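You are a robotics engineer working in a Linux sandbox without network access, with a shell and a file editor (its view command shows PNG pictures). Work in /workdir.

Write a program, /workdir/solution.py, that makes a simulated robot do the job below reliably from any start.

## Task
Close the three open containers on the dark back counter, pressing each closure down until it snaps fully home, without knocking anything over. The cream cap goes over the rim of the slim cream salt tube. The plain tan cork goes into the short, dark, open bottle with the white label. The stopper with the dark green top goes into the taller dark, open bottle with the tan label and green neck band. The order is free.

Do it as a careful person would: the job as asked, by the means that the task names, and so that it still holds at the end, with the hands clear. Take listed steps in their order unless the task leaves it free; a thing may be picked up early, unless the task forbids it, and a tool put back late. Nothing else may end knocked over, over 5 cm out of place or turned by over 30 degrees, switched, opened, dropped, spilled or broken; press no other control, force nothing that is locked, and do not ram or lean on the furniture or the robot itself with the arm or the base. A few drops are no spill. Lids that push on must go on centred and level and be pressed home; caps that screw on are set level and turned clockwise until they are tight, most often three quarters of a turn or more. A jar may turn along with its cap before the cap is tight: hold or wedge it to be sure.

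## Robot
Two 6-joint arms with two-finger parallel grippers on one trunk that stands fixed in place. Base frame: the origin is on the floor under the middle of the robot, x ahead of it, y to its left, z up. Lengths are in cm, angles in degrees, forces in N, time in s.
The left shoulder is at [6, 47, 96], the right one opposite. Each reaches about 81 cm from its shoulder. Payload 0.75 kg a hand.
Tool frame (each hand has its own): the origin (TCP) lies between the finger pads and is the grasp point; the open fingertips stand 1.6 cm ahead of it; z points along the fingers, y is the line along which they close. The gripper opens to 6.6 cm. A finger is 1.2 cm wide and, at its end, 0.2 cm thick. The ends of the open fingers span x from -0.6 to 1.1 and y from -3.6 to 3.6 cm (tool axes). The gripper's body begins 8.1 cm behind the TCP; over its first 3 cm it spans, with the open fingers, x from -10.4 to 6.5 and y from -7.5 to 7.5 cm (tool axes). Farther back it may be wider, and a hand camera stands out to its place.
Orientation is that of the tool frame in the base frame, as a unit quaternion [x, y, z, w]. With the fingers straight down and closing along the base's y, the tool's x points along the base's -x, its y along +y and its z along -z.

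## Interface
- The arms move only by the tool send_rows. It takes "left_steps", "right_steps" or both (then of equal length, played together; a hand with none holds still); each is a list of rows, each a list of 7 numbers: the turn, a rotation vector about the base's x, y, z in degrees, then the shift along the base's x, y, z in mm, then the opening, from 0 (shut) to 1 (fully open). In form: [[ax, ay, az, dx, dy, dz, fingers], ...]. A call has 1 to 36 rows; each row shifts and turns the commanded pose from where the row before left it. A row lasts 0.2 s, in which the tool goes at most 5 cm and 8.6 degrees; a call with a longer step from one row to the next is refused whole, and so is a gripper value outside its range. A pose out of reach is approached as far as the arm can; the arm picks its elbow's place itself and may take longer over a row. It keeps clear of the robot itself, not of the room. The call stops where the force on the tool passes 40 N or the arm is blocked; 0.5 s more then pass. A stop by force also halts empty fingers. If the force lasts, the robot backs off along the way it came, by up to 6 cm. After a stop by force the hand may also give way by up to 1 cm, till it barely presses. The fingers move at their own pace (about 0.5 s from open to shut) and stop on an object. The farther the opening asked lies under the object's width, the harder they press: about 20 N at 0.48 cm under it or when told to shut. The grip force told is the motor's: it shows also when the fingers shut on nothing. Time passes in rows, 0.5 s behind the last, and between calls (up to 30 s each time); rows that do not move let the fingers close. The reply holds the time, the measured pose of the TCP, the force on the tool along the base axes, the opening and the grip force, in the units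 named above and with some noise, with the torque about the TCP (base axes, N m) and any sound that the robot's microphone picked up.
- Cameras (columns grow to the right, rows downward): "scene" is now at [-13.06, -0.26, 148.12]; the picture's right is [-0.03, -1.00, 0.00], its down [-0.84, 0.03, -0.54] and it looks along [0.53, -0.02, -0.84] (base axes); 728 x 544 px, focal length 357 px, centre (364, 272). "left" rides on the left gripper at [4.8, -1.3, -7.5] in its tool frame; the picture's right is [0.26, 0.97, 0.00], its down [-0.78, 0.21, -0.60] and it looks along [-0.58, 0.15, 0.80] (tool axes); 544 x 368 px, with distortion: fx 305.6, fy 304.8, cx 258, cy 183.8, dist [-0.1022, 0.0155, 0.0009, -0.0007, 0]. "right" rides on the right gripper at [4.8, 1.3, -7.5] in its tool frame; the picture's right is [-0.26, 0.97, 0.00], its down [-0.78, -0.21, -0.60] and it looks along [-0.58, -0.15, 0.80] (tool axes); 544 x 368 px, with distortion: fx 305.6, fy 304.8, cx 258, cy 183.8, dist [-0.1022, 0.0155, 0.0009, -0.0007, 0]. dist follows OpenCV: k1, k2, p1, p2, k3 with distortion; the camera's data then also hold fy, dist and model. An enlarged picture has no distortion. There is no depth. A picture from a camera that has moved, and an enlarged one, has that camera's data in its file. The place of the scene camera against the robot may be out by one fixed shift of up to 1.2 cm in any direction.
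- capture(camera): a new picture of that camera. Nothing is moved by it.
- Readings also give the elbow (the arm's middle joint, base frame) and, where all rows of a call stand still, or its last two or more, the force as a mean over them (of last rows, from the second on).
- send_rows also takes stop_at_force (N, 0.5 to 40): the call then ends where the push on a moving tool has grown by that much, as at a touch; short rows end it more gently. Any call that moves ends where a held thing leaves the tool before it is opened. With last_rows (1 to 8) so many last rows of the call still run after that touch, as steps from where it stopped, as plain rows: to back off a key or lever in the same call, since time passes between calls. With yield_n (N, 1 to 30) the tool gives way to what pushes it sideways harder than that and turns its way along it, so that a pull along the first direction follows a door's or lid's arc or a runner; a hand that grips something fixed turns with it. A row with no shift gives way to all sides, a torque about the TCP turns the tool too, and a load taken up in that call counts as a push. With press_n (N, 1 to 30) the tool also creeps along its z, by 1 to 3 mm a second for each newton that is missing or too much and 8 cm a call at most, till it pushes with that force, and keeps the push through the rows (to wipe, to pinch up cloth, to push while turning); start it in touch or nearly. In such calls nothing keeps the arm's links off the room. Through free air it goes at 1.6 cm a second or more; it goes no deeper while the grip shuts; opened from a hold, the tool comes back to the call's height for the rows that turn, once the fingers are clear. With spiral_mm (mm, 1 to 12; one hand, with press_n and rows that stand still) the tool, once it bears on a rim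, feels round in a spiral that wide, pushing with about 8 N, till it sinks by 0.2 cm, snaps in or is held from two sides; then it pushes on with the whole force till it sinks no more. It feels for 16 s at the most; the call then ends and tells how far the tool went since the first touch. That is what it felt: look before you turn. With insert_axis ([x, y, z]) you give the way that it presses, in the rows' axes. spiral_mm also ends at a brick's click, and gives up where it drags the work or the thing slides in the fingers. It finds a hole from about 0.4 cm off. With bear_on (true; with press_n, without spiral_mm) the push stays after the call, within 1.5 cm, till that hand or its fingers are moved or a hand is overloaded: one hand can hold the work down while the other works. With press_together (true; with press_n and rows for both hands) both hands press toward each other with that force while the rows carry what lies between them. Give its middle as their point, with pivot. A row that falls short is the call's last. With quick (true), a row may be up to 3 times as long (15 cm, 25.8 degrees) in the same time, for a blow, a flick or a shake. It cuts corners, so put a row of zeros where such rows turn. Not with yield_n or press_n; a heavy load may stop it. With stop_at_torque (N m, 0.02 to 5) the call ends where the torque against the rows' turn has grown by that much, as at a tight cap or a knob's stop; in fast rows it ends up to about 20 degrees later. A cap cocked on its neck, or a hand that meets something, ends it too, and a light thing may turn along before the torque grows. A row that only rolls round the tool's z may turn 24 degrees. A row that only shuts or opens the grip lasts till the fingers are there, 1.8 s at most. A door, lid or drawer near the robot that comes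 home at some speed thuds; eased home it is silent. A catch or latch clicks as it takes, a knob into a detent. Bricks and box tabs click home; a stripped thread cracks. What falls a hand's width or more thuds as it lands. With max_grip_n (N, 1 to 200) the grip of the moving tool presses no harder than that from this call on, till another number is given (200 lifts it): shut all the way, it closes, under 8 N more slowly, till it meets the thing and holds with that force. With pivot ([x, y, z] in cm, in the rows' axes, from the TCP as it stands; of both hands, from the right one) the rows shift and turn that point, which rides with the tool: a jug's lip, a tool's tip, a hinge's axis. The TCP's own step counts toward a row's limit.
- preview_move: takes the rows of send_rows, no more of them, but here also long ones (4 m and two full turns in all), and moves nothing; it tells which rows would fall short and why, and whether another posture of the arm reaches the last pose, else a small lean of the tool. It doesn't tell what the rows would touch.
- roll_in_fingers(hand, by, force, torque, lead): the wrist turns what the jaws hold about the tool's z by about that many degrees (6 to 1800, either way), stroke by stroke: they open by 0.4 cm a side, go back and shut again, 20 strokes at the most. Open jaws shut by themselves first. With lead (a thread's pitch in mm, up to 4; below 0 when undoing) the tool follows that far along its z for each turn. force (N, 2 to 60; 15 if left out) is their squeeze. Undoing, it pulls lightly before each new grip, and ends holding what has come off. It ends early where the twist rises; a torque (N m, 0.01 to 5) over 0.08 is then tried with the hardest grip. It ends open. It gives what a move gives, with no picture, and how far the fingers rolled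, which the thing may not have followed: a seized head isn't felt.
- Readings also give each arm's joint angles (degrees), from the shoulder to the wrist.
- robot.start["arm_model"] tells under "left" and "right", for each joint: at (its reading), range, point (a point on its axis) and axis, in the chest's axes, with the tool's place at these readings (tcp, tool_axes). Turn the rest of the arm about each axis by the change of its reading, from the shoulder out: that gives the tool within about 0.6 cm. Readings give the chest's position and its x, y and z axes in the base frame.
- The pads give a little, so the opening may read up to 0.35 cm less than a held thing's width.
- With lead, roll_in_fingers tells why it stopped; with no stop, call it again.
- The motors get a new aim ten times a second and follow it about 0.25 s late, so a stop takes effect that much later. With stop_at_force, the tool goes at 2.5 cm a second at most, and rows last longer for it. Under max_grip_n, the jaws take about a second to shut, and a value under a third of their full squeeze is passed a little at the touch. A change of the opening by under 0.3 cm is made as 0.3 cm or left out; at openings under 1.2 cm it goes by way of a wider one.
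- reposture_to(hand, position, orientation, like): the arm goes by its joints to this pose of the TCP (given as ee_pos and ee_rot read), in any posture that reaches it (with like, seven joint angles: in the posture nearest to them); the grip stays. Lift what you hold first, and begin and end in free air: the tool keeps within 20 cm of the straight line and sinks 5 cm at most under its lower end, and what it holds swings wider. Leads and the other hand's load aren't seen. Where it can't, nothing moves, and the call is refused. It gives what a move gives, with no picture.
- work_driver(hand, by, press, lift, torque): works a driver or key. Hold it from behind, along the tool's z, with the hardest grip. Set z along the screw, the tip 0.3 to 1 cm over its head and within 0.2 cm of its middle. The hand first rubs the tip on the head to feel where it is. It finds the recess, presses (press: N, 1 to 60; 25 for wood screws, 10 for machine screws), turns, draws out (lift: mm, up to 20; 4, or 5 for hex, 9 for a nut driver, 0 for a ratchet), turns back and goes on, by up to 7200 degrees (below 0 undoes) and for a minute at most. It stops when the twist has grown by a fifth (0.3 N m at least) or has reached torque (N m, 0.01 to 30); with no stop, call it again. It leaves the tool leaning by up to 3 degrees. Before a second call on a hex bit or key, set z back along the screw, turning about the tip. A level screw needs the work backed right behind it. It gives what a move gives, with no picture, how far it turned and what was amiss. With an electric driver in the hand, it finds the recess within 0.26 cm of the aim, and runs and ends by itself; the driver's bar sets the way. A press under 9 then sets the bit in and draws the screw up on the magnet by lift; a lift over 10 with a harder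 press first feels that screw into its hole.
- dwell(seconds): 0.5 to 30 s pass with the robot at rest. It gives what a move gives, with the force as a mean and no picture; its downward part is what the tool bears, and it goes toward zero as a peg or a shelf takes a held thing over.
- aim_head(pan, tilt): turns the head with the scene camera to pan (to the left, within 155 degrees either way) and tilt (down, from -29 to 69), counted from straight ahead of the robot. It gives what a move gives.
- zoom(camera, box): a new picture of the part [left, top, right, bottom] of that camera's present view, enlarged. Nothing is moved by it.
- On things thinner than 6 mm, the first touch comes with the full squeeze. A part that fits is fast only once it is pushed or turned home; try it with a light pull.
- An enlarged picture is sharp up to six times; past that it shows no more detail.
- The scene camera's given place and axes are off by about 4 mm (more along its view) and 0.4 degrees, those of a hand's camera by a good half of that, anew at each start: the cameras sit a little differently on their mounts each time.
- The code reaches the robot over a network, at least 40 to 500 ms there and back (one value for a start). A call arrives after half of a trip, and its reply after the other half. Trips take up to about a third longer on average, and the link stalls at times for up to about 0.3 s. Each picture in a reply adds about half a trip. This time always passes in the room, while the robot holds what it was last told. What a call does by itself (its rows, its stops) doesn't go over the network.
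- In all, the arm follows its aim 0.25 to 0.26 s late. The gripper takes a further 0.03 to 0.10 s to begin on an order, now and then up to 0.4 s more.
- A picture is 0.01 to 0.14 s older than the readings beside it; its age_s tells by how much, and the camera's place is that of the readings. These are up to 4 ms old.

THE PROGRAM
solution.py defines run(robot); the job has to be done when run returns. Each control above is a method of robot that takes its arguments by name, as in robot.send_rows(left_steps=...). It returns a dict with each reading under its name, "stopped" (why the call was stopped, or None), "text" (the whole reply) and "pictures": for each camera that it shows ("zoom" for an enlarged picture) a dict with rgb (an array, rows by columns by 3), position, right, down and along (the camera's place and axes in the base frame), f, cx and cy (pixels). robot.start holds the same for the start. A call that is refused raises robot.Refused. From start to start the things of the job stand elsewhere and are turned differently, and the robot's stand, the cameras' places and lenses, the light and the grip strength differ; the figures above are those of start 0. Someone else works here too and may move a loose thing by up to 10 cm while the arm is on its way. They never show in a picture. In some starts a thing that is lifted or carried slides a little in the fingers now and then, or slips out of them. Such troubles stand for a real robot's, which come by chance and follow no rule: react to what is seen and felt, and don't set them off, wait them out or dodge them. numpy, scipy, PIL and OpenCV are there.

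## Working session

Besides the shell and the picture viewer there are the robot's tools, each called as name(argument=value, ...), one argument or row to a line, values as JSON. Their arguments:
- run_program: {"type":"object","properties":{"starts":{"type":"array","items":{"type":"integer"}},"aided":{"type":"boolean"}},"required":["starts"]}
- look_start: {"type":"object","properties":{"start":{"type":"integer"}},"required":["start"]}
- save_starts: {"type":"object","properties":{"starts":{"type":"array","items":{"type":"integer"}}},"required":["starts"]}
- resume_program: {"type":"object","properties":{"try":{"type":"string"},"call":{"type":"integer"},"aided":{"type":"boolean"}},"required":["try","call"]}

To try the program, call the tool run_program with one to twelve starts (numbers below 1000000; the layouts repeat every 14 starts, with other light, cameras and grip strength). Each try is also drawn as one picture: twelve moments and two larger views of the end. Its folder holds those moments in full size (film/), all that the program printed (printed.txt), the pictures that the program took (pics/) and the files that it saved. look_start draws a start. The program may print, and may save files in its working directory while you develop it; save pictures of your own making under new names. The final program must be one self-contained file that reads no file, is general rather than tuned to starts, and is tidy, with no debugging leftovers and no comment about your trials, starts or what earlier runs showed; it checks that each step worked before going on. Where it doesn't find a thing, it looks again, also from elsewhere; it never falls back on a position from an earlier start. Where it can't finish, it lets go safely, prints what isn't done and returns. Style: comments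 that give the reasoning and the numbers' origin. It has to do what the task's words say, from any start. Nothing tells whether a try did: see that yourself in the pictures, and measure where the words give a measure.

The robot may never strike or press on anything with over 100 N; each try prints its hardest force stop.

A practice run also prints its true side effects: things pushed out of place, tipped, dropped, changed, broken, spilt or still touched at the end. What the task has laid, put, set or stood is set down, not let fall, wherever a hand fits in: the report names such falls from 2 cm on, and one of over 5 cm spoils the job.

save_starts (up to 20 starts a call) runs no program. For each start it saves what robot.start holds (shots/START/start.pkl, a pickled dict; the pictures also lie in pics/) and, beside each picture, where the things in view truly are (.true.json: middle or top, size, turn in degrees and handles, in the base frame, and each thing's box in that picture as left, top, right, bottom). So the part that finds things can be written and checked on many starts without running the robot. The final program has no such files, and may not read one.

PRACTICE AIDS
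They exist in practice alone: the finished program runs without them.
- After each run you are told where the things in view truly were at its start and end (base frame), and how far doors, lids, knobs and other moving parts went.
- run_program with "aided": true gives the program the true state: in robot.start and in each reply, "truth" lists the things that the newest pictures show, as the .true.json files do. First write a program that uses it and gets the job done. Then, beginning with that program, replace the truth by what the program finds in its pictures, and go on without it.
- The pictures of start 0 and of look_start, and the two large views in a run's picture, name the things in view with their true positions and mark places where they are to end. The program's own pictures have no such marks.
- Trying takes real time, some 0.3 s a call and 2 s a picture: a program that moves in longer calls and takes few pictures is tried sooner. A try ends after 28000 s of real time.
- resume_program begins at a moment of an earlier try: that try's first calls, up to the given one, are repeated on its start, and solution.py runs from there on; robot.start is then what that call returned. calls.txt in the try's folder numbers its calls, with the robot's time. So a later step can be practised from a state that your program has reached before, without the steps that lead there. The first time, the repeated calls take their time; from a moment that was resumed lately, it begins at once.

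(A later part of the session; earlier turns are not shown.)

```bash
cd /workdir && python3 -c "
import json,pickle
for s in range(20):
    d=pickle.load(open(f'shots/{s}/start.pkl','rb'))
    print('---',s,d['left_ee_pos'],d['right_ee_pos'],d['pictures']['scene']['position'],d.get('head pan, tilt'))
    t=json.load(open(f'shots/{s}/pics/000_scene.true.json'))
    for o in (t if isinstance(t,list) else t.get('things',t)):
        print('  ',o)
"
```

```text
--- 0 [27.54, 9.21, 105.56] [26.21, -12.51, 108.94] [-13.06  -0.26 148.12] [-1.9, 57.7]
   {'name': 'salt tube', 'centre': [47.9, 2.4, 78.4], 'size': [2.4, 2.4, 8.8], 'yaw': 42.0, 'tilt': 0, 'foot_top_z': [74.0, 82.8], 'box': [338, 203, 348, 233]}
   {'name': 'gin bottle', 'centre': [46.2, 23.2, 82.1], 'size': [6.8, 6.8, 16.2], 'yaw': 103.0, 'tilt': 0, 'foot_top_z': [74.0, 90.2], 'box': [239, 188, 278, 246]}
   {'name': 'gin bottle', 'centre': [45.9, -21.1, 84.5], 'size': [6.2, 6.2, 21.0], 'yaw': -171.0, 'tilt': 0, 'foot_top_z': [74.0, 95.0], 'box': [421, 168, 455, 242]}
   {'name': 'gin bottle stopper', 'centre': [41.0, 6.0, 75.5], 'size': [2.4, 2.4, 3.0], 'yaw': -90.0, 'tilt': 0, 'foot_top_z': [74.0, 77.0], 'box': [324, 240, 334, 253]}
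   {'name': 'syrup bottle cap', 'centre': [56.0, -24.0, 94.6], 'size': [3.1, 3.1, 1.9], 'yaw': -98.0, 'tilt': 0, 'foot_top_z': [93.6, 95.5]}
   {'name': 'salt tube cap', 'centre': [43.0, -2.0, 75.0], 'size': [2.9, 2.9, 2.0], 'yaw': -90.0, 'tilt': 0, 'foot_top_z': [74.0, 76.0], 'box': [355, 234, 367, 248]}
   {'name': 'gin bottle stopper', 'centre': [42.0, -10.0, 75.5], 'size': [2.9, 2.9, 3.0], 'yaw': -90.0, 'tilt': 0, 'foot_top_z': [74.0, 77.0], 'box': [387, 235, 399, 249]}
   {'name': 'tall ribbed glass', 'centre': [57.0, 17.6, 80.2], 'size': [7.6, 7.2, 12.5], 'yaw': -46.0, 'tilt': 180, 'foot_top_z': [74.0, 86.5], 'box': [268, 164, 303, 215]}
   {'name': 'ribbed glass', 'centre': [57.0, 26.0, 78.4], 'size': [7.6, 7.2, 8.8], 'yaw': -57.0, 'tilt': 180, 'foot_top_z': [74.0, 82.8], 'box': [237, 176, 271, 210]}
   {'name': 'syrup bottle', 'centre': [56.0, -24.0, 84.6], 'size': [7.2, 7.2, 21.2], 'yaw': -98.0, 'tilt': 0, 'foot_top_z': [74.0, 95.2], 'box': [425, 159, 461, 205]}
--- 1 [33.08, 12.71, 105.49] [27.28, -9.99, 111.15] [-11.65   1.12 150.05] [7.0, 44.5]
   {'name': 'salt tube', 'centre': [42.1, -0.4, 78.4], 'size': [2.4, 2.4, 8.8], 'yaw': -6.0, 'tilt': 0, 'foot_top_z': [74.0, 82.8], 'box': [390, 313, 402, 342]}
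   {'name': 'gin bottle', 'centre': [41.2, 19.0, 82.1], 'size': [6.8, 6.8, 16.2], 'yaw': 10.0, 'tilt': 0, 'foot_top_z': [74.0, 90.2], 'box': [303, 289, 334, 344]}
   {'name': 'gin bottle', 'centre': [40.3, -17.5, 84.5], 'size': [6.2, 6.2, 21.0], 'yaw': 103.0, 'tilt': 0, 'foot_top_z': [74.0, 95.0], 'box': [449, 291, 487, 361]}
   {'name': 'gin bottle stopper', 'centre': [36.0, 11.0, 75.5], 'size': [2.4, 2.4, 3.0], 'yaw': -90.0, 'tilt': 0, 'foot_top_z': [74.0, 77.0], 'box': [343, 343, 353, 356]}
   {'name': 'syrup bottle cap', 'centre': [51.0, -19.0, 94.6], 'size': [3.1, 3.1, 1.9], 'yaw': -98.0, 'tilt': 0, 'foot_top_z': [93.6, 95.5], 'box': [474, 257, 489, 271]}
   {'name': 'tall ribbed glass', 'centre': [52.0, 22.6, 80.2], 'size': [7.6, 7.2, 12.5], 'yaw': -46.0, 'tilt': 180, 'foot_top_z': [74.0, 86.5], 'box': [299, 262, 330, 302]}
   {'name': 'salt tube cap', 'centre': [38.0, 3.0, 75.0], 'size': [2.9, 2.9, 2.0], 'yaw': -90.0, 'tilt': 0, 'foot_top_z': [74.0, 76.0], 'box': [375, 341, 386, 355]}
   {'name': 'gin bottle stopper', 'centre': [37.0, -5.0, 75.5], 'size': [2.9, 2.9, 3.0], 'yaw': -90.0, 'tilt': 0, 'foot_top_z': [74.0, 77.0], 'box': [406, 345, 419, 360]}
   {'name': 'ribbed glass', 'centre': [52.0, 31.0, 78.4], 'size': [7.6, 7.2, 8.8], 'yaw': -57.0, 'tilt': 180, 'foot_top_z': [74.0, 82.8], 'box': [271, 269, 302, 309]}
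   {'name': 'ribbed glass', 'centre': [60.5, 13.1, 78.4], 'size': [7.6, 7.2, 8.8], 'yaw': 9.0, 'tilt': 180, 'foot_top_z': [74.0, 82.8], 'box': [340, 255, 366, 293]}
   {'name': 'ribbed glass', 'centre': [60.5, 21.4, 78.4], 'size': [7.6, 7.2, 8.8], 'yaw': -2.0, 'tilt': 180, 'foot_top_z': [74.0, 82.8], 'box': [312, 252, 339, 290]}
   {'name': 'syrup bottle', 'centre': [51.0, -19.0, 84.6], 'size': [7.2, 7.2, 21.2], 'yaw': -98.0, 'tilt': 0, 'foot_top_z': [74.0, 95.2], 'box': [451, 269, 488, 324]}
   {'name': 'tall ribbed glass', 'centre': [60.5, 29.8, 80.2], 'size': [7.6, 7.2, 12.5], 'yaw': -13.0, 'tilt': 180, 'foot_top_z': [74.0, 86.5], 'box': [282, 244, 301, 287]}
   {'name': 'ribbed glass', 'centre': [52.0, 39.0, 78.4], 'size': [7.6, 7.2, 8.8], 'yaw': -68.0, 'tilt': 180, 'foot_top_z': [74.0, 82.8], 'box': [243, 267, 274, 306]}
   {'name': 'tall ribbed glass', 'centre': [69.0, 12.4, 80.2], 'size': [7.6, 7.2, 12.5], 'yaw': 64.0, 'tilt': 180, 'foot_top_z': [74.0, 86.5], 'box': [347, 229, 372, 271]}
   {'name': 'snack dish', 'centre': [65.0, -3.7, 79.6], 'size': [10.0, 10.0, 3.6], 'yaw': -90.0, 'tilt': 0, 'foot_top_z': [77.8, 81.4], 'box': [395, 249, 428, 273]}
--- 2 [33.14, 25.56, 109.51] [29.0, -0.71, 105.41] [-1.3470e+01 -1.0000e-01  1.4772e+02] [-0.8, 60.7]
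   {'name': 'salt tube', 'centre': [38.8, 9.7, 78.4], 'size': [2.4, 2.4, 8.8], 'yaw': -39.0, 'tilt': 0, 'foot_top_z': [74.0, 82.8], 'box': [318, 210, 331, 238]}
   {'name': 'gin bottle', 'centre': [33.4, 28.0, 82.1], 'size': [6.8, 6.8, 16.2], 'yaw': 57.0, 'tilt': 0, 'foot_top_z': [74.0, 90.2], 'box': [225, 209, 268, 264]}
   {'name': 'gin bottle', 'centre': [41.6, -2.8, 84.5], 'size': [6.2, 6.2, 21.0], 'yaw': 65.0, 'tilt': 0, 'foot_top_z': [74.0, 95.0], 'box': [361, 162, 387, 234]}
   {'name': 'syrup bottle cap', 'centre': [46.0, -14.0, 94.6], 'size': [3.1, 3.1, 1.9], 'yaw': -98.0, 'tilt': 0, 'foot_top_z': [93.6, 95.5], 'box': [417, 145, 432, 161]}
   {'name': 'gin bottle stopper', 'centre': [32.0, 0.0, 75.5], 'size': [2.9, 2.9, 3.0], 'yaw': -90.0, 'tilt': 0, 'foot_top_z': [74.0, 77.0], 'box': [357, 245, 369, 259]}
   {'name': 'tall ribbed glass', 'centre': [47.0, 27.6, 80.2], 'size': [7.6, 7.2, 12.5], 'yaw': -46.0, 'tilt': 180, 'foot_top_z': [74.0, 86.5], 'box': [235, 169, 277, 223]}
   {'name': 'salt tube cap', 'centre': [33.0, 8.0, 75.0], 'size': [2.9, 2.9, 2.0], 'yaw': -90.0, 'tilt': 0, 'foot_top_z': [74.0, 76.0], 'box': [326, 244, 338, 258]}
   {'name': 'syrup bottle', 'centre': [46.0, -14.0, 84.6], 'size': [7.2, 7.2, 21.2], 'yaw': -98.0, 'tilt': 0, 'foot_top_z': [74.0, 95.2], 'box': [400, 158, 435, 222]}
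   {'name': 'gin bottle stopper', 'centre': [31.0, 16.0, 75.5], 'size': [2.4, 2.4, 3.0], 'yaw': -90.0, 'tilt': 0, 'foot_top_z': [74.0, 77.0], 'box': [294, 250, 304, 263]}
   {'name': 'ribbed glass', 'centre': [47.0, 36.0, 78.4], 'size': [7.6, 7.2, 8.8], 'yaw': -57.0, 'tilt': 180, 'foot_top_z': [74.0, 82.8], 'box': [207, 180, 247, 223]}
   {'name': 'tall ribbed glass', 'centre': [55.5, 34.8, 80.2], 'size': [7.6, 7.2, 12.5], 'yaw': -13.0, 'tilt': 180, 'foot_top_z': [74.0, 86.5], 'box': [212, 146, 248, 193]}
   {'name': 'ribbed glass', 'centre': [55.5, 26.4, 78.4], 'size': [7.6, 7.2, 8.8], 'yaw': -2.0, 'tilt': 180, 'foot_top_z': [74.0, 82.8], 'box': [250, 157, 284, 198]}
   {'name': 'ribbed glass', 'centre': [47.0, 44.0, 78.4], 'size': [7.6, 7.2, 8.8], 'yaw': -68.0, 'tilt': 180, 'foot_top_z': [74.0, 82.8], 'box': [176, 181, 217, 224]}
   {'name': 'ribbed glass', 'centre': [55.5, 18.1, 78.4], 'size': [7.6, 7.2, 8.8], 'yaw': 9.0, 'tilt': 180, 'foot_top_z': [74.0, 82.8], 'box': [281, 156, 313, 198]}
   {'name': 'vermouth bottle cap', 'centre': [53.5, -30.6, 106.2], 'size': [3.1, 3.1, 1.9], 'yaw': -97.0, 'tilt': 0, 'foot_top_z': [105.2, 107.1], 'box': [501, 72, 519, 90]}
   {'name': 'snack dish', 'centre': [60.0, 1.3, 79.6], 'size': [10.0, 10.0, 3.6], 'yaw': -90.0, 'tilt': 0, 'foot_top_z': [77.8, 81.4], 'box': [341, 146, 374, 171]}
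--- 3 [28.09, 7.3, 105.6] [35.38, -22.18, 105.63] [-1.1430e+01 -1.2000e-01  1.5032e+02] [-0.8, 42.8]
   {'name': 'salt tube', 'centre': [43.1, -2.8, 78.4], 'size': [2.4, 2.4, 8.8], 'yaw': -124.0, 'tilt': 0, 'foot_top_z': [74.0, 82.8], 'box': [369, 317, 378, 344]}
   {'name': 'gin bottle', 'centre': [32.1, 15.5, 82.1], 'size': [6.8, 6.8, 16.2], 'yaw': 134.0, 'tilt': 0, 'foot_top_z': [74.0, 90.2], 'box': [282, 335, 316, 389]}
   {'name': 'gin bottle', 'centre': [40.6, -27.5, 84.5], 'size': [6.2, 6.2, 21.0], 'yaw': 83.0, 'tilt': 0, 'foot_top_z': [74.0, 95.0], 'box': [451, 292, 486, 357]}
   {'name': 'syrup bottle cap', 'centre': [51.0, -24.0, 94.6], 'size': [3.1, 3.1, 1.9], 'yaw': -98.0, 'tilt': 0, 'foot_top_z': [93.6, 95.5]}
   {'name': 'syrup bottle', 'centre': [51.0, -24.0, 84.6], 'size': [7.2, 7.2, 21.2], 'yaw': -98.0, 'tilt': 0, 'foot_top_z': [74.0, 95.2], 'box': [431, 273, 465, 327]}
   {'name': 'gin bottle stopper', 'centre': [36.0, 6.0, 75.5], 'size': [2.4, 2.4, 3.0], 'yaw': -90.0, 'tilt': 0, 'foot_top_z': [74.0, 77.0], 'box': [336, 353, 345, 366]}
   {'name': 'gin bottle stopper', 'centre': [37.0, -10.0, 75.5], 'size': [2.9, 2.9, 3.0], 'yaw': -90.0, 'tilt': 0, 'foot_top_z': [74.0, 77.0], 'box': [395, 349, 407, 362]}
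   {'name': 'wine cooler door', 'centre': [50.8, -50.1, 97.5], 'handles': [[46.2, -33.2, 99.2]], 'moves': 'turns', 'axis': [0.0, 0.0, 1.0], 'pivot': [50.0, -69.6, 0.0], 'now': 0.0, 'shut_open': [0.0, 88.0], 'box': [469, 172, 710, 320]}
   {'name': 'salt tube cap', 'centre': [38.0, -2.0, 75.0], 'size': [2.9, 2.9, 2.0], 'yaw': -90.0, 'tilt': 0, 'foot_top_z': [74.0, 76.0], 'box': [365, 348, 376, 361]}
   {'name': 'vermouth bottle', 'centre': [58.5, -40.6, 92.7], 'size': [6.7, 6.7, 28.1], 'yaw': -97.0, 'tilt': 0, 'foot_top_z': [78.7, 106.8], 'box': [492, 252, 523, 297]}
   {'name': 'tall ribbed glass', 'centre': [52.0, 17.6, 80.2], 'size': [7.6, 7.2, 12.5], 'yaw': -46.0, 'tilt': 180, 'foot_top_z': [74.0, 86.5], 'box': [288, 282, 317, 326]}
   {'name': 'ribbed glass', 'centre': [52.0, 26.0, 78.4], 'size': [7.6, 7.2, 8.8], 'yaw': -57.0, 'tilt': 180, 'foot_top_z': [74.0, 82.8], 'box': [259, 288, 290, 327]}
   {'name': 'amaro bottle cap', 'centre': [75.0, -18.4, 102.9], 'size': [3.4, 3.4, 1.9], 'yaw': -108.0, 'tilt': 0, 'foot_top_z': [102.0, 103.9], 'box': [419, 186, 431, 198]}
   {'name': 'ball scoop', 'centre': [63.4, -46.4, 122.3], 'size': [14.8, 6.3, 4.0], 'yaw': -145.0, 'tilt': 180, 'foot_top_z': [120.2, 124.3], 'box': [533, 132, 599, 162]}
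   {'name': 'white aperitif bottle cap', 'centre': [59.0, -55.8, 106.7], 'size': [3.1, 3.1, 1.9], 'yaw': -106.0, 'tilt': 0, 'foot_top_z': [105.7, 107.6], 'box': [579, 204, 593, 212]}
   {'name': 'ribbed glass', 'centre': [60.5, 8.1, 78.4], 'size': [7.6, 7.2, 8.8], 'yaw': 9.0, 'tilt': 180, 'foot_top_z': [74.0, 82.8], 'box': [324, 272, 343, 304]}
--- 4 [31.63, 16.13, 111.26] [28.22, -6.64, 105.48] [-12.28  -1.08 149.11] [-7.3, 50.6]
   {'name': 'salt tube', 'centre': [43.1, 1.5, 78.4], 'size': [2.4, 2.4, 8.8], 'yaw': 103.0, 'tilt': 0, 'foot_top_z': [74.0, 82.8], 'box': [328, 270, 338, 293]}
   {'name': 'gin bottle', 'centre': [33.5, 20.4, 82.1], 'size': [6.8, 6.8, 16.2], 'yaw': 139.0, 'tilt': 0, 'foot_top_z': [74.0, 90.2], 'box': [249, 287, 284, 333]}
   {'name': 'gin bottle', 'centre': [43.1, -8.6, 84.5], 'size': [6.2, 6.2, 21.0], 'yaw': -175.0, 'tilt': 0, 'foot_top_z': [74.0, 95.0], 'box': [354, 238, 375, 295]}
   {'name': 'syrup bottle cap', 'centre': [51.0, -19.0, 94.6], 'size': [3.1, 3.1, 1.9], 'yaw': -98.0, 'tilt': 0, 'foot_top_z': [93.6, 95.5]}
   {'name': 'gin bottle stopper', 'centre': [37.0, -5.0, 75.5], 'size': [2.9, 2.9, 3.0], 'yaw': -90.0, 'tilt': 0, 'foot_top_z': [74.0, 77.0], 'box': [351, 295, 360, 306]}
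   {'name': 'salt tube cap', 'centre': [38.0, 3.0, 75.0], 'size': [2.9, 2.9, 2.0], 'yaw': -90.0, 'tilt': 0, 'foot_top_z': [74.0, 76.0], 'box': [325, 297, 335, 308]}
   {'name': 'gin bottle stopper', 'centre': [36.0, 11.0, 75.5], 'size': [2.4, 2.4, 3.0], 'yaw': -90.0, 'tilt': 0, 'foot_top_z': [74.0, 77.0], 'box': [299, 304, 308, 315]}
   {'name': 'tall ribbed glass', 'centre': [52.0, 22.6, 80.2], 'size': [7.6, 7.2, 12.5], 'yaw': -46.0, 'tilt': 180, 'foot_top_z': [74.0, 86.5], 'box': [248, 242, 281, 284]}
   {'name': 'syrup bottle', 'centre': [51.0, -19.0, 84.6], 'size': [7.2, 7.2, 21.2], 'yaw': -98.0, 'tilt': 0, 'foot_top_z': [74.0, 95.2], 'box': [381, 232, 407, 274]}
   {'name': 'ribbed glass', 'centre': [52.0, 31.0, 78.4], 'size': [7.6, 7.2, 8.8], 'yaw': -57.0, 'tilt': 180, 'foot_top_z': [74.0, 82.8], 'box': [224, 253, 256, 287]}
   {'name': 'ribbed glass', 'centre': [60.5, 13.1, 78.4], 'size': [7.6, 7.2, 8.8], 'yaw': 9.0, 'tilt': 180, 'foot_top_z': [74.0, 82.8], 'box': [284, 230, 309, 263]}
   {'name': 'vermouth bottle cap', 'centre': [58.5, -35.6, 106.2], 'size': [3.1, 3.1, 1.9], 'yaw': -97.0, 'tilt': 0, 'foot_top_z': [105.2, 107.1], 'box': [448, 161, 459, 172]}
   {'name': 'ribbed glass', 'centre': [60.5, 21.4, 78.4], 'size': [7.6, 7.2, 8.8], 'yaw': -2.0, 'tilt': 180, 'foot_top_z': [74.0, 82.8], 'box': [258, 232, 286, 264]}
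   {'name': 'tall ribbed glass', 'centre': [60.5, 29.8, 80.2], 'size': [7.6, 7.2, 12.5], 'yaw': -13.0, 'tilt': 180, 'foot_top_z': [74.0, 86.5], 'box': [230, 226, 257, 266]}
   {'name': 'ribbed glass', 'centre': [52.0, 39.0, 78.4], 'size': [7.6, 7.2, 8.8], 'yaw': -68.0, 'tilt': 180, 'foot_top_z': [74.0, 82.8], 'box': [197, 255, 232, 290]}
--- 5 [29.0, 20.43, 110.49] [27.61, -8.87, 105.58] [-12.53   1.53 148.89] [10.6, 52.1]
   {'name': 'salt tube', 'centre': [42.9, 3.4, 78.4], 'size': [2.4, 2.4, 8.8], 'yaw': 144.0, 'tilt': 0, 'foot_top_z': [74.0, 82.8], 'box': [390, 260, 401, 286]}
   {'name': 'gin bottle', 'centre': [36.1, 27.7, 82.1], 'size': [6.8, 6.8, 16.2], 'yaw': 44.0, 'tilt': 0, 'foot_top_z': [74.0, 90.2], 'box': [288, 247, 319, 298]}
   {'name': 'gin bottle', 'centre': [40.7, -13.6, 84.5], 'size': [6.2, 6.2, 21.0], 'yaw': 154.0, 'tilt': 0, 'foot_top_z': [74.0, 95.0], 'box': [442, 244, 479, 307]}
   {'name': 'syrup bottle cap', 'centre': [51.0, -14.0, 94.6], 'size': [3.1, 3.1, 1.9], 'yaw': -98.0, 'tilt': 0, 'foot_top_z': [93.6, 95.5]}
   {'name': 'gin bottle stopper', 'centre': [37.0, 0.0, 75.5], 'size': [2.9, 2.9, 3.0], 'yaw': -90.0, 'tilt': 0, 'foot_top_z': [74.0, 77.0], 'box': [399, 291, 410, 304]}
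   {'name': 'syrup bottle', 'centre': [51.0, -14.0, 84.6], 'size': [7.2, 7.2, 21.2], 'yaw': -98.0, 'tilt': 0, 'foot_top_z': [74.0, 95.2], 'box': [443, 234, 481, 276]}
   {'name': 'gin bottle stopper', 'centre': [36.0, 16.0, 75.5], 'size': [2.4, 2.4, 3.0], 'yaw': -90.0, 'tilt': 0, 'foot_top_z': [74.0, 77.0], 'box': [342, 286, 351, 298]}
   {'name': 'salt tube cap', 'centre': [38.0, 8.0, 75.0], 'size': [2.9, 2.9, 2.0], 'yaw': -90.0, 'tilt': 0, 'foot_top_z': [74.0, 76.0], 'box': [371, 286, 381, 298]}
   {'name': 'tall ribbed glass', 'centre': [52.0, 27.6, 80.2], 'size': [7.6, 7.2, 12.5], 'yaw': -46.0, 'tilt': 180, 'foot_top_z': [74.0, 86.5], 'box': [306, 212, 334, 258]}
   {'name': 'vermouth bottle cap', 'centre': [58.5, -30.6, 106.2], 'size': [3.1, 3.1, 1.9], 'yaw': -97.0, 'tilt': 0, 'foot_top_z': [105.2, 107.1], 'box': [555, 162, 569, 171]}
   {'name': 'wine cooler door', 'centre': [50.8, -40.1, 97.5], 'handles': [[46.2, -23.2, 99.2]], 'moves': 'turns', 'axis': [0.0, 0.0, 1.0], 'pivot': [50.0, -59.6, 0.0], 'now': 0.0, 'shut_open': [0.0, 88.0], 'box': [482, 120, 728, 296]}
   {'name': 'ribbed glass', 'centre': [52.0, 36.0, 78.4], 'size': [7.6, 7.2, 8.8], 'yaw': -57.0, 'tilt': 180, 'foot_top_z': [74.0, 82.8], 'box': [281, 217, 309, 254]}
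   {'name': 'vermouth bottle', 'centre': [58.5, -30.6, 92.7], 'size': [6.7, 6.7, 28.1], 'yaw': -97.0, 'tilt': 0, 'foot_top_z': [78.7, 106.8], 'box': [507, 218, 544, 258]}
< truncated lines 93-231 >
...all ribbed glass', 'centre': [57.0, 17.6, 80.2], 'size': [7.6, 7.2, 12.5], 'yaw': -46.0, 'tilt': 180, 'foot_top_z': [74.0, 86.5], 'box': [240, 213, 275, 254]}
   {'name': 'syrup bottle cap', 'centre': [56.0, -24.0, 94.6], 'size': [3.1, 3.1, 1.9], 'yaw': -98.0, 'tilt': 0, 'foot_top_z': [93.6, 95.5]}
   {'name': 'gin bottle stopper', 'centre': [42.0, -10.0, 75.5], 'size': [2.9, 2.9, 3.0], 'yaw': -90.0, 'tilt': 0, 'foot_top_z': [74.0, 77.0], 'box': [345, 256, 354, 267]}
   {'name': 'ribbed glass', 'centre': [57.0, 26.0, 78.4], 'size': [7.6, 7.2, 8.8], 'yaw': -57.0, 'tilt': 180, 'foot_top_z': [74.0, 82.8], 'box': [217, 225, 250, 253]}
   {'name': 'salt tube cap', 'centre': [43.0, -2.0, 75.0], 'size': [2.9, 2.9, 2.0], 'yaw': -90.0, 'tilt': 0, 'foot_top_z': [74.0, 76.0], 'box': [321, 260, 330, 270]}
   {'name': 'ribbed glass', 'centre': [57.0, 34.0, 78.4], 'size': [7.6, 7.2, 8.8], 'yaw': -68.0, 'tilt': 180, 'foot_top_z': [74.0, 82.8], 'box': [191, 229, 223, 263]}
   {'name': 'tall ribbed glass', 'centre': [65.5, 24.8, 80.2], 'size': [7.6, 7.2, 12.5], 'yaw': -13.0, 'tilt': 180, 'foot_top_z': [74.0, 86.5], 'box': [221, 205, 246, 238]}
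   {'name': 'ribbed glass', 'centre': [65.5, 16.4, 78.4], 'size': [7.6, 7.2, 8.8], 'yaw': -2.0, 'tilt': 180, 'foot_top_z': [74.0, 82.8], 'box': [257, 203, 277, 233]}
   {'name': 'syrup bottle', 'centre': [56.0, -24.0, 84.6], 'size': [7.2, 7.2, 21.2], 'yaw': -98.0, 'tilt': 0, 'foot_top_z': [74.0, 95.2], 'box': [370, 195, 391, 228]}
   {'name': 'ribbed glass', 'centre': [65.5, 8.1, 78.4], 'size': [7.6, 7.2, 8.8], 'yaw': 9.0, 'tilt': 180, 'foot_top_z': [74.0, 82.8], 'box': [273, 199, 299, 231]}
   {'name': 'tall ribbed glass', 'centre': [57.0, 42.5, 80.2], 'size': [7.6, 7.2, 12.5], 'yaw': -79.0, 'tilt': 180, 'foot_top_z': [74.0, 86.5], 'box': [154, 225, 200, 268]}
--- 15 [27.1, 10.42, 110.64] [26.79, -11.13, 111.43] [-12.89   0.42 148.31] [3.1, 56.2]
   {'name': 'salt tube', 'centre': [42.1, -0.4, 78.4], 'size': [2.4, 2.4, 8.8], 'yaw': -6.0, 'tilt': 0, 'foot_top_z': [74.0, 82.8], 'box': [373, 240, 382, 265]}
   {'name': 'gin bottle', 'centre': [41.2, 19.0, 82.1], 'size': [6.8, 6.8, 16.2], 'yaw': 10.0, 'tilt': 0, 'foot_top_z': [74.0, 90.2], 'box': [294, 222, 324, 271]}
   {'name': 'gin bottle', 'centre': [40.3, -17.5, 84.5], 'size': [6.2, 6.2, 21.0], 'yaw': 103.0, 'tilt': 0, 'foot_top_z': [74.0, 95.0], 'box': [424, 216, 456, 278]}
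   {'name': 'syrup bottle cap', 'centre': [51.0, -19.0, 94.6], 'size': [3.1, 3.1, 1.9], 'yaw': -98.0, 'tilt': 0, 'foot_top_z': [93.6, 95.5], 'box': [450, 185, 458, 198]}
   {'name': 'gin bottle stopper', 'centre': [36.0, 11.0, 75.5], 'size': [2.4, 2.4, 3.0], 'yaw': -90.0, 'tilt': 0, 'foot_top_z': [74.0, 77.0], 'box': [333, 269, 341, 280]}
   {'name': 'gin bottle stopper', 'centre': [37.0, -5.0, 75.5], 'size': [2.9, 2.9, 3.0], 'yaw': -90.0, 'tilt': 0, 'foot_top_z': [74.0, 77.0], 'box': [388, 267, 398, 279]}
   {'name': 'salt tube cap', 'centre': [38.0, 3.0, 75.0], 'size': [2.9, 2.9, 2.0], 'yaw': -90.0, 'tilt': 0, 'foot_top_z': [74.0, 76.0], 'box': [360, 265, 370, 277]}
   {'name': 'tall ribbed glass', 'centre': [52.0, 22.6, 80.2], 'size': [7.6, 7.2, 12.5], 'yaw': -46.0, 'tilt': 180, 'foot_top_z': [74.0, 86.5], 'box': [288, 198, 318, 236]}
   {'name': 'syrup bottle', 'centre': [51.0, -19.0, 84.6], 'size': [7.2, 7.2, 21.2], 'yaw': -98.0, 'tilt': 0, 'foot_top_z': [74.0, 95.2], 'box': [425, 197, 460, 247]}
   {'name': 'vermouth bottle cap', 'centre': [58.5, -35.6, 106.2], 'size': [3.1, 3.1, 1.9], 'yaw': -97.0, 'tilt': 0, 'foot_top_z': [105.2, 107.1]}
   {'name': 'wine cooler door', 'centre': [50.8, -45.1, 97.5], 'handles': [[46.2, -28.2, 99.2]], 'moves': 'turns', 'axis': [0.0, 0.0, 1.0], 'pivot': [50.0, -64.6, 0.0], 'now': 0.0, 'shut_open': [0.0, 88.0], 'box': [461, 87, 728, 249]}
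   {'name': 'ribbed glass', 'centre': [52.0, 31.0, 78.4], 'size': [7.6, 7.2, 8.8], 'yaw': -57.0, 'tilt': 180, 'foot_top_z': [74.0, 82.8], 'box': [263, 206, 293, 243]}
--- 16 [32.98, 25.81, 111.57] [28.9, -2.25, 105.46] [-12.01   3.15 150.27] [19.9, 43.1]
   {'name': 'salt tube', 'centre': [38.8, 9.7, 78.4], 'size': [2.4, 2.4, 8.8], 'yaw': -39.0, 'tilt': 0, 'foot_top_z': [74.0, 82.8], 'box': [405, 334, 418, 363]}
   {'name': 'gin bottle', 'centre': [33.4, 28.0, 82.1], 'size': [6.8, 6.8, 16.2], 'yaw': 57.0, 'tilt': 0, 'foot_top_z': [74.0, 90.2], 'box': [317, 310, 348, 367]}
   {'name': 'gin bottle', 'centre': [41.6, -2.8, 84.5], 'size': [6.2, 6.2, 21.0], 'yaw': 65.0, 'tilt': 0, 'foot_top_z': [74.0, 95.0], 'box': [449, 310, 487, 376]}
   {'name': 'syrup bottle cap', 'centre': [46.0, -14.0, 94.6], 'size': [3.1, 3.1, 1.9], 'yaw': -98.0, 'tilt': 0, 'foot_top_z': [93.6, 95.5], 'box': [531, 309, 546, 317]}
   {'name': 'gin bottle stopper', 'centre': [32.0, 0.0, 75.5], 'size': [2.9, 2.9, 3.0], 'yaw': -90.0, 'tilt': 0, 'foot_top_z': [74.0, 77.0], 'box': [438, 383, 452, 399]}
   {'name': 'salt tube cap', 'centre': [33.0, 8.0, 75.0], 'size': [2.9, 2.9, 2.0], 'yaw': -90.0, 'tilt': 0, 'foot_top_z': [74.0, 76.0], 'box': [405, 371, 418, 387]}
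   {'name': 'syrup bottle', 'centre': [46.0, -14.0, 84.6], 'size': [7.2, 7.2, 21.2], 'yaw': -98.0, 'tilt': 0, 'foot_top_z': [74.0, 95.2], 'box': [495, 315, 546, 376]}
   {'name': 'tall ribbed glass', 'centre': [47.0, 27.6, 80.2], 'size': [7.6, 7.2, 12.5], 'yaw': -46.0, 'tilt': 180, 'foot_top_z': [74.0, 86.5], 'box': [340, 276, 369, 328]}
   {'name': 'gin bottle stopper', 'centre': [31.0, 16.0, 75.5], 'size': [2.4, 2.4, 3.0], 'yaw': -90.0, 'tilt': 0, 'foot_top_z': [74.0, 77.0], 'box': [371, 367, 382, 381]}
   {'name': 'ribbed glass', 'centre': [47.0, 36.0, 78.4], 'size': [7.6, 7.2, 8.8], 'yaw': -57.0, 'tilt': 180, 'foot_top_z': [74.0, 82.8], 'box': [312, 279, 341, 319]}
   {'name': 'vermouth bottle cap', 'centre': [53.5, -30.6, 106.2], 'size': [3.1, 3.1, 1.9], 'yaw': -97.0, 'tilt': 0, 'foot_top_z': [105.2, 107.1], 'box': [641, 254, 662, 272]}
   {'name': 'tall ribbed glass', 'centre': [55.5, 34.8, 80.2], 'size': [7.6, 7.2, 12.5], 'yaw': -13.0, 'tilt': 180, 'foot_top_z': [74.0, 86.5], 'box': [328, 251, 354, 295]}
   {'name': 'ribbed glass', 'centre': [55.5, 26.4, 78.4], 'size': [7.6, 7.2, 8.8], 'yaw': -2.0, 'tilt': 180, 'foot_top_z': [74.0, 82.8], 'box': [356, 267, 382, 307]}
   {'name': 'cocktail glass', 'centre': [62.2, 36.0, 135.0], 'size': [7.8, 7.8, 13.4], 'yaw': -90.0, 'tilt': 0, 'foot_top_z': [128.3, 141.7], 'box': [313, 6, 355, 93]}
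   {'name': 'ribbed glass', 'centre': [47.0, 44.0, 78.4], 'size': [7.6, 7.2, 8.8], 'yaw': -68.0, 'tilt': 180, 'foot_top_z': [74.0, 82.8], 'box': [285, 272, 313, 312]}
   {'name': 'ribbed glass', 'centre': [55.5, 18.1, 78.4], 'size': [7.6, 7.2, 8.8], 'yaw': 9.0, 'tilt': 180, 'foot_top_z': [74.0, 82.8], 'box': [383, 274, 411, 314]}
--- 17 [28.37, 6.09, 105.54] [31.4, -16.27, 105.61] [-13.45  -1.11 147.82] [-8.7, 59.9]
   {'name': 'salt tube', 'centre': [43.1, -2.8, 78.4], 'size': [2.4, 2.4, 8.8], 'yaw': -124.0, 'tilt': 0, 'foot_top_z': [74.0, 82.8], 'box': [331, 210, 342, 237]}
   {'name': 'gin bottle', 'centre': [32.1, 15.5, 82.1], 'size': [6.8, 6.8, 16.2], 'yaw': 134.0, 'tilt': 0, 'foot_top_z': [74.0, 90.2], 'box': [249, 234, 287, 284]}
   {'name': 'gin bottle', 'centre': [40.6, -27.5, 84.5], 'size': [6.2, 6.2, 21.0], 'yaw': 83.0, 'tilt': 0, 'foot_top_z': [74.0, 95.0], 'box': [412, 172, 443, 239]}
   {'name': 'syrup bottle cap', 'centre': [51.0, -24.0, 94.6], 'size': [3.1, 3.1, 1.9], 'yaw': -98.0, 'tilt': 0, 'foot_top_z': [93.6, 95.5], 'box': [411, 145, 419, 156]}
   {'name': 'gin bottle stopper', 'centre': [37.0, -10.0, 75.5], 'size': [2.9, 2.9, 3.0], 'yaw': -90.0, 'tilt': 0, 'foot_top_z': [74.0, 77.0], 'box': [360, 237, 371, 250]}
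   {'name': 'gin bottle stopper', 'centre': [36.0, 6.0, 75.5], 'size': [2.4, 2.4, 3.0], 'yaw': -90.0, 'tilt': 0, 'foot_top_z': [74.0, 77.0], 'box': [303, 248, 313, 260]}
   {'name': 'syrup bottle', 'centre': [51.0, -24.0, 84.6], 'size': [7.2, 7.2, 21.2], 'yaw': -98.0, 'tilt': 0, 'foot_top_z': [74.0, 95.2], 'box': [392, 156, 421, 214]}
   {'name': 'salt tube cap', 'centre': [38.0, -2.0, 75.0], 'size': [2.9, 2.9, 2.0], 'yaw': -90.0, 'tilt': 0, 'foot_top_z': [74.0, 76.0], 'box': [331, 240, 342, 252]}
   {'name': 'tall ribbed glass', 'centre': [52.0, 17.6, 80.2], 'size': [7.6, 7.2, 12.5], 'yaw': -46.0, 'tilt': 180, 'foot_top_z': [74.0, 86.5], 'box': [242, 178, 280, 228]}
   {'name': 'ribbed glass', 'centre': [52.0, 26.0, 78.4], 'size': [7.6, 7.2, 8.8], 'yaw': -57.0, 'tilt': 180, 'foot_top_z': [74.0, 82.8], 'box': [215, 191, 252, 231]}
   {'name': 'wine cooler door', 'centre': [50.8, -50.1, 97.5], 'handles': [[46.2, -33.2, 99.2]], 'moves': 'turns', 'axis': [0.0, 0.0, 1.0], 'pivot': [50.0, -69.6, 0.0], 'now': 0.0, 'shut_open': [0.0, 88.0], 'box': [432, 16, 666, 202]}
   {'name': 'vermouth bottle', 'centre': [58.5, -40.6, 92.7], 'size': [6.7, 6.7, 28.1], 'yaw': -97.0, 'tilt': 0, 'foot_top_z': [78.7, 106.8], 'box': [448, 106, 480, 178]}
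   {'name': 'ribbed glass', 'centre': [60.5, 8.1, 78.4], 'size': [7.6, 7.2, 8.8], 'yaw': 9.0, 'tilt': 180, 'foot_top_z': [74.0, 82.8], 'box': [282, 167, 310, 203]}
   {'name': 'ribbed glass', 'centre': [60.5, 16.4, 78.4], 'size': [7.6, 7.2, 8.8], 'yaw': -2.0, 'tilt': 180, 'foot_top_z': [74.0, 82.8], 'box': [255, 169, 283, 204]}
   {'name': 'snack dish', 'centre': [65.0, -8.6, 79.6], 'size': [10.0, 10.0, 3.6], 'yaw': -90.0, 'tilt': 0, 'foot_top_z': [77.8, 81.4], 'box': [331, 150, 364, 173]}
   {'name': 'amaro bottle cap', 'centre': [75.0, -18.4, 102.9], 'size': [3.4, 3.4, 1.9], 'yaw': -108.0, 'tilt': 0, 'foot_top_z': [102.0, 103.9], 'box': [370, 59, 383, 73]}
--- 18 [31.29, 16.75, 105.6] [27.91, -8.09, 105.5] [-1.1790e+01  1.3000e-01  1.4971e+02] [0.8, 46.6]
   {'name': 'salt tube', 'centre': [43.1, 1.5, 78.4], 'size': [2.4, 2.4, 8.8], 'yaw': 103.0, 'tilt': 0, 'foot_top_z': [74.0, 82.8], 'box': [360, 291, 368, 314]}
   {'name': 'gin bottle', 'centre': [33.5, 20.4, 82.1], 'size': [6.8, 6.8, 16.2], 'yaw': 139.0, 'tilt': 0, 'foot_top_z': [74.0, 90.2], 'box': [282, 300, 312, 346]}
   {'name': 'gin bottle', 'centre': [43.1, -8.6, 84.5], 'size': [6.2, 6.2, 21.0], 'yaw': -175.0, 'tilt': 0, 'foot_top_z': [74.0, 95.0], 'box': [385, 264, 408, 319]}
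   {'name': 'syrup bottle cap', 'centre': [51.0, -19.0, 94.6], 'size': [3.1, 3.1, 1.9], 'yaw': -98.0, 'tilt': 0, 'foot_top_z': [93.6, 95.5]}
   {'name': 'gin bottle stopper', 'centre': [36.0, 11.0, 75.5], 'size': [2.4, 2.4, 3.0], 'yaw': -90.0, 'tilt': 0, 'foot_top_z': [74.0, 77.0], 'box': [328, 321, 336, 332]}
   {'name': 'gin bottle stopper', 'centre': [37.0, -5.0, 75.5], 'size': [2.9, 2.9, 3.0], 'yaw': -90.0, 'tilt': 0, 'foot_top_z': [74.0, 77.0], 'box': [380, 318, 389, 330]}
   {'name': 'tall ribbed glass', 'centre': [52.0, 22.6, 80.2], 'size': [7.6, 7.2, 12.5], 'yaw': -46.0, 'tilt': 180, 'foot_top_z': [74.0, 86.5], 'box': [287, 257, 315, 298]}
   {'name': 'salt tube cap', 'centre': [38.0, 3.0, 75.0], 'size': [2.9, 2.9, 2.0], 'yaw': -90.0, 'tilt': 0, 'foot_top_z': [74.0, 76.0], 'box': [354, 317, 363, 328]}
   {'name': 'ribbed glass', 'centre': [52.0, 31.0, 78.4], 'size': [7.6, 7.2, 8.8], 'yaw': -57.0, 'tilt': 180, 'foot_top_z': [74.0, 82.8], 'box': [263, 264, 291, 297]}
   {'name': 'syrup bottle', 'centre': [51.0, -19.0, 84.6], 'size': [7.2, 7.2, 21.2], 'yaw': -98.0, 'tilt': 0, 'foot_top_z': [74.0, 95.2], 'box': [413, 258, 437, 301]}
   {'name': 'ribbed glass', 'centre': [60.5, 13.1, 78.4], 'size': [7.6, 7.2, 8.8], 'yaw': 9.0, 'tilt': 180, 'foot_top_z': [74.0, 82.8], 'box': [321, 248, 343, 279]}
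   {'name': 'ribbed glass', 'centre': [60.5, 21.4, 78.4], 'size': [7.6, 7.2, 8.8], 'yaw': -2.0, 'tilt': 180, 'foot_top_z': [74.0, 82.8], 'box': [297, 250, 321, 278]}
   {'name': 'tall ribbed glass', 'centre': [60.5, 29.8, 80.2], 'size': [7.6, 7.2, 12.5], 'yaw': -13.0, 'tilt': 180, 'foot_top_z': [74.0, 86.5], 'box': [274, 250, 295, 278]}
   {'name': 'ribbed glass', 'centre': [52.0, 39.0, 78.4], 'size': [7.6, 7.2, 8.8], 'yaw': -68.0, 'tilt': 180, 'foot_top_z': [74.0, 82.8], 'box': [239, 264, 268, 297]}
   {'name': 'vermouth bottle cap', 'centre': [58.5, -35.6, 106.2], 'size': [3.1, 3.1, 1.9], 'yaw': -97.0, 'tilt': 0, 'foot_top_z': [105.2, 107.1], 'box': [492, 195, 504, 206]}
   {'name': 'tall ribbed glass', 'centre': [52.0, 47.5, 80.2], 'size': [7.6, 7.2, 12.5], 'yaw': -79.0, 'tilt': 180, 'foot_top_z': [74.0, 86.5], 'box': [208, 256, 244, 297]}
--- 19 [30.4, 18.3, 112.07] [28.27, -6.31, 105.55] [-11.61   0.66 150.04] [4.1, 44.5]
   {'name': 'salt tube', 'centre': [42.9, 3.4, 78.4], 'size': [2.4, 2.4, 8.8], 'yaw': 144.0, 'tilt': 0, 'foot_top_z': [74.0, 82.8], 'box': [361, 306, 370, 331]}
   {'name': 'gin bottle', 'centre': [36.1, 27.7, 82.1], 'size': [6.8, 6.8, 16.2], 'yaw': 44.0, 'tilt': 0, 'foot_top_z': [74.0, 90.2], 'box': [258, 303, 291, 353]}
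   {'name': 'gin bottle', 'centre': [40.7, -13.6, 84.5], 'size': [6.2, 6.2, 21.0], 'yaw': 154.0, 'tilt': 0, 'foot_top_z': [74.0, 95.0], 'box': [413, 298, 442, 346]}
   {'name': 'syrup bottle cap', 'centre': [51.0, -14.0, 94.6], 'size': [3.1, 3.1, 1.9], 'yaw': -98.0, 'tilt': 0, 'foot_top_z': [93.6, 95.5]}
   {'name': 'gin bottle stopper', 'centre': [37.0, 0.0, 75.5], 'size': [2.9, 2.9, 3.0], 'yaw': -90.0, 'tilt': 0, 'foot_top_z': [74.0, 77.0], 'box': [371, 336, 382, 348]}
   {'name': 'salt tube cap', 'centre': [38.0, 8.0, 75.0], 'size': [2.9, 2.9, 2.0], 'yaw': -90.0, 'tilt': 0, 'foot_top_z': [74.0, 76.0], 'box': [343, 333, 354, 345]}
   {'name': 'syrup bottle', 'centre': [51.0, -14.0, 84.6], 'size': [7.2, 7.2, 21.2], 'yaw': -98.0, 'tilt': 0, 'foot_top_z': [74.0, 95.2], 'box': [411, 269, 432, 316]}
   {'name': 'gin bottle stopper', 'centre': [36.0, 16.0, 75.5], 'size': [2.4, 2.4, 3.0], 'yaw': -90.0, 'tilt': 0, 'foot_top_z': [74.0, 77.0], 'box': [314, 336, 324, 348]}
   {'name': 'tall ribbed glass', 'centre': [52.0, 27.6, 80.2], 'size': [7.6, 7.2, 12.5], 'yaw': -46.0, 'tilt': 180, 'foot_top_z': [74.0, 86.5], 'box': [274, 265, 304, 310]}
   {'name': 'vermouth bottle cap', 'centre': [58.5, -30.6, 106.2], 'size': [3.1, 3.1, 1.9], 'yaw': -97.0, 'tilt': 0, 'foot_top_z': [105.2, 107.1], 'box': [495, 205, 510, 218]}
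   {'name': 'wine cooler door', 'centre': [50.8, -40.1, 97.5], 'handles': [[46.2, -23.2, 99.2]], 'moves': 'turns', 'axis': [0.0, 0.0, 1.0], 'pivot': [50.0, -59.6, 0.0], 'now': 0.0, 'shut_open': [0.0, 88.0], 'box': [447, 171, 684, 320]}
   {'name': 'ribbed glass', 'centre': [52.0, 36.0, 78.4], 'size': [7.6, 7.2, 8.8], 'yaw': -57.0, 'tilt': 180, 'foot_top_z': [74.0, 82.8], 'box': [249, 272, 279, 308]}
   {'name': 'vermouth bottle', 'centre': [58.5, -30.6, 92.7], 'size': [6.7, 6.7, 28.1], 'yaw': -97.0, 'tilt': 0, 'foot_top_z': [78.7, 106.8], 'box': [469, 215, 505, 292]}
   {'name': 'ribbed glass', 'centre': [60.5, 18.1, 78.4], 'size': [7.6, 7.2, 8.8], 'yaw': 9.0, 'tilt': 180, 'foot_top_z': [74.0, 82.8], 'box': [312, 257, 337, 291]}
   {'name': 'ribbed glass', 'centre': [60.5, 26.4, 78.4], 'size': [7.6, 7.2, 8.8], 'yaw': -2.0, 'tilt': 180, 'foot_top_z': [74.0, 82.8], 'box': [287, 256, 313, 290]}
```

```bash
cd /workdir && mkdir -p dev && cat > dev/common.py <<'E'
import json,pickle,glob
import numpy as np
def key(o):
    n=o['name']
    if n=='salt tube': return 'tube'
    if n=='salt tube cap': return 'cap'
    if n=='gin bottle' and 'size' in o:
        h=max(o['size'])
        return 'short' if h<18 else ('tall' if h<22 else None)
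    if n=='gin bottle stopper': return 'cork' if min(o['size'])<2.6 else 'stopper'
    if n=='syrup bottle': return 'syrup'
def truth(s):
    r={}
    for f in glob.glob(f'/workdir/shots/{s}/pics/*.true.json'):
        for o in json.load(open(f))['things']:
            k=key(o)
            if k: r[k]=o
    return r
E
cd dev && python3 -c "
from common import *
for s in range(14):
    t=truth(s)
    print(s,' '.join(f'{k}{t[k][\"centre\"][:2]}' if k in t else k+'?' for k in ['tube','short','tall','cap','cork','stopper','syrup']))
    print('    ',[t[k]['size'] for k in ['tube','short','tall','cap','cork','stopper'] if k in t][:6], t['tube']['foot_top_z'])
from PIL import Image
ims=[Image.open(f'/workdir/shots/{s}/pics/000_scene.png').crop((180,110,560,400)) for s in range(20)]
W=Image.new('RGB',(380*5,290*4))
for i,m in enumerate(ims): W.paste(m,(380*(i%5),290*(i//5)))
W.save('m.png')
"
```

```text
0 tube[47.9, 2.4] short[46.2, 23.2] tall[45.9, -21.1] cap[43.0, -2.0] cork[41.0, 6.0] stopper[42.0, -10.0] syrup[56.0, -24.0]
     [[2.4, 2.4, 8.8], [6.8, 6.8, 16.2], [6.2, 6.2, 21.0], [2.9, 2.9, 2.0], [2.4, 2.4, 3.0], [2.9, 2.9, 3.0]] [74.0, 82.8]
1 tube[42.1, -0.4] short[41.2, 19.0] tall[40.3, -17.5] cap[38.0, 3.0] cork[36.0, 11.0] stopper[37.0, -5.0] syrup[51.0, -19.0]
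     [[2.4, 2.4, 8.8], [6.8, 6.8, 16.2], [6.2, 6.2, 21.0], [2.9, 2.9, 2.0], [2.4, 2.4, 3.0], [2.9, 2.9, 3.0]] [74.0, 82.8]
2 tube[38.8, 9.7] short[33.4, 28.0] tall[41.6, -2.8] cap[33.0, 8.0] cork[31.0, 16.0] stopper[32.0, 0.0] syrup[46.0, -14.0]
     [[2.4, 2.4, 8.8], [6.8, 6.8, 16.2], [6.2, 6.2, 21.0], [2.9, 2.9, 2.0], [2.4, 2.4, 3.0], [2.9, 2.9, 3.0]] [74.0, 82.8]
3 tube[43.1, -2.8] short[32.1, 15.5] tall[40.6, -27.5] cap[38.0, -2.0] cork[36.0, 6.0] stopper[37.0, -10.0] syrup[51.0, -24.0]
     [[2.4, 2.4, 8.8], [6.8, 6.8, 16.2], [6.2, 6.2, 21.0], [2.9, 2.9, 2.0], [2.4, 2.4, 3.0], [2.9, 2.9, 3.0]] [74.0, 82.8]
4 tube[43.1, 1.5] short[33.5, 20.4] tall[43.1, -8.6] cap[38.0, 3.0] cork[36.0, 11.0] stopper[37.0, -5.0] syrup[51.0, -19.0]
     [[2.4, 2.4, 8.8], [6.8, 6.8, 16.2], [6.2, 6.2, 21.0], [2.9, 2.9, 2.0], [2.4, 2.4, 3.0], [2.9, 2.9, 3.0]] [74.0, 82.8]
5 tube[42.9, 3.4] short[36.1, 27.7] tall[40.7, -13.6] cap[38.0, 8.0] cork[36.0, 16.0] stopper[37.0, 0.0] syrup[51.0, -14.0]
     [[2.4, 2.4, 8.8], [6.8, 6.8, 16.2], [6.2, 6.2, 21.0], [2.9, 2.9, 2.0], [2.4, 2.4, 3.0], [2.9, 2.9, 3.0]] [74.0, 82.8]
6 tube[33.1, -0.8] short[31.5, 17.8] tall[32.3, -20.5] cap[38.0, -2.0] cork[36.0, 6.0] stopper[37.0, -10.0] syrup[51.0, -24.0]
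     [[2.4, 2.4, 8.8], [6.8, 6.8, 16.2], [6.2, 6.2, 21.0], [2.9, 2.9, 2.0], [2.4, 2.4, 3.0], [2.9, 2.9, 3.0]] [74.0, 82.8]
7 tube[32.2, -1.2] short[32.5, 15.2] tall[37.1, -23.8] cap[38.0, -2.0] cork[36.0, 6.0] stopper[37.0, -10.0] syrup[51.0, -24.0]
     [[2.4, 2.4, 8.8], [6.8, 6.8, 16.2], [6.2, 6.2, 21.0], [2.9, 2.9, 2.0], [2.4, 2.4, 3.0], [2.9, 2.9, 3.0]] [74.0, 82.8]
8 tube[31.8, 3.2] short[32.8, 22.3] tall[40.1, -11.7] cap[38.0, 8.0] cork[36.0, 16.0] stopper[37.0, 0.0] syrup[51.0, -14.0]
     [[2.4, 2.4, 8.8], [6.8, 6.8, 16.2], [6.2, 6.2, 21.0], [2.9, 2.9, 2.0], [2.4, 2.4, 3.0], [2.9, 2.9, 3.0]] [74.0, 82.8]
9 tube[37.6, -1.4] short[42.7, 21.7] tall[45.7, -25.2] cap[43.0, -2.0] cork[41.0, 6.0] stopper[42.0, -10.0] syrup[56.0, -24.0]
     [[2.4, 2.4, 8.8], [6.8, 6.8, 16.2], [6.2, 6.2, 21.0], [2.9, 2.9, 2.0], [2.4, 2.4, 3.0], [2.9, 2.9, 3.0]] [74.0, 82.8]
10 tube[41.3, -15.1] short[31.7, 16.3] tall[26.8, -18.4] cap[33.0, -2.0] cork[31.0, 6.0] stopper[32.0, -10.0] syrup[46.0, -24.0]
     [[2.4, 2.4, 8.8], [6.8, 6.8, 16.2], [6.2, 6.2, 21.0], [2.9, 2.9, 2.0], [2.4, 2.4, 3.0], [2.9, 2.9, 3.0]] [74.0, 82.8]
11 tube[46.7, 5.3] short[30.9, 18.8] tall[33.9, -11.1] cap[38.0, 3.0] cork[36.0, 11.0] stopper[37.0, -5.0] syrup[51.0, -19.0]
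     [[2.4, 2.4, 8.8], [6.8, 6.8, 16.2], [6.2, 6.2, 21.0], [2.9, 2.9, 2.0], [2.4, 2.4, 3.0], [2.9, 2.9, 3.0]] [74.0, 82.8]
12 tube[37.1, -9.4] short[30.3, 13.5] tall[33.5, -17.1] cap[33.0, -2.0] cork[31.0, 6.0] stopper[32.0, -10.0] syrup[46.0, -24.0]
     [[2.4, 2.4, 8.8], [6.8, 6.8, 16.2], [6.2, 6.2, 21.0], [2.9, 2.9, 2.0], [2.4, 2.4, 3.0], [2.9, 2.9, 3.0]] [74.0, 82.8]
13 tube[35.3, 13.7] short[35.1, 28.7] tall[38.5, -2.1] cap[33.0, 8.0] cork[31.0, 16.0] stopper[32.0, 0.0] syrup[46.0, -14.0]
     [[2.4, 2.4, 8.8], [6.8, 6.8, 16.2], [6.2, 6.2, 21.0], [2.9, 2.9, 2.0], [2.4, 2.4, 3.0], [2.9, 2.9, 3.0]] [74.0, 82.8]
```

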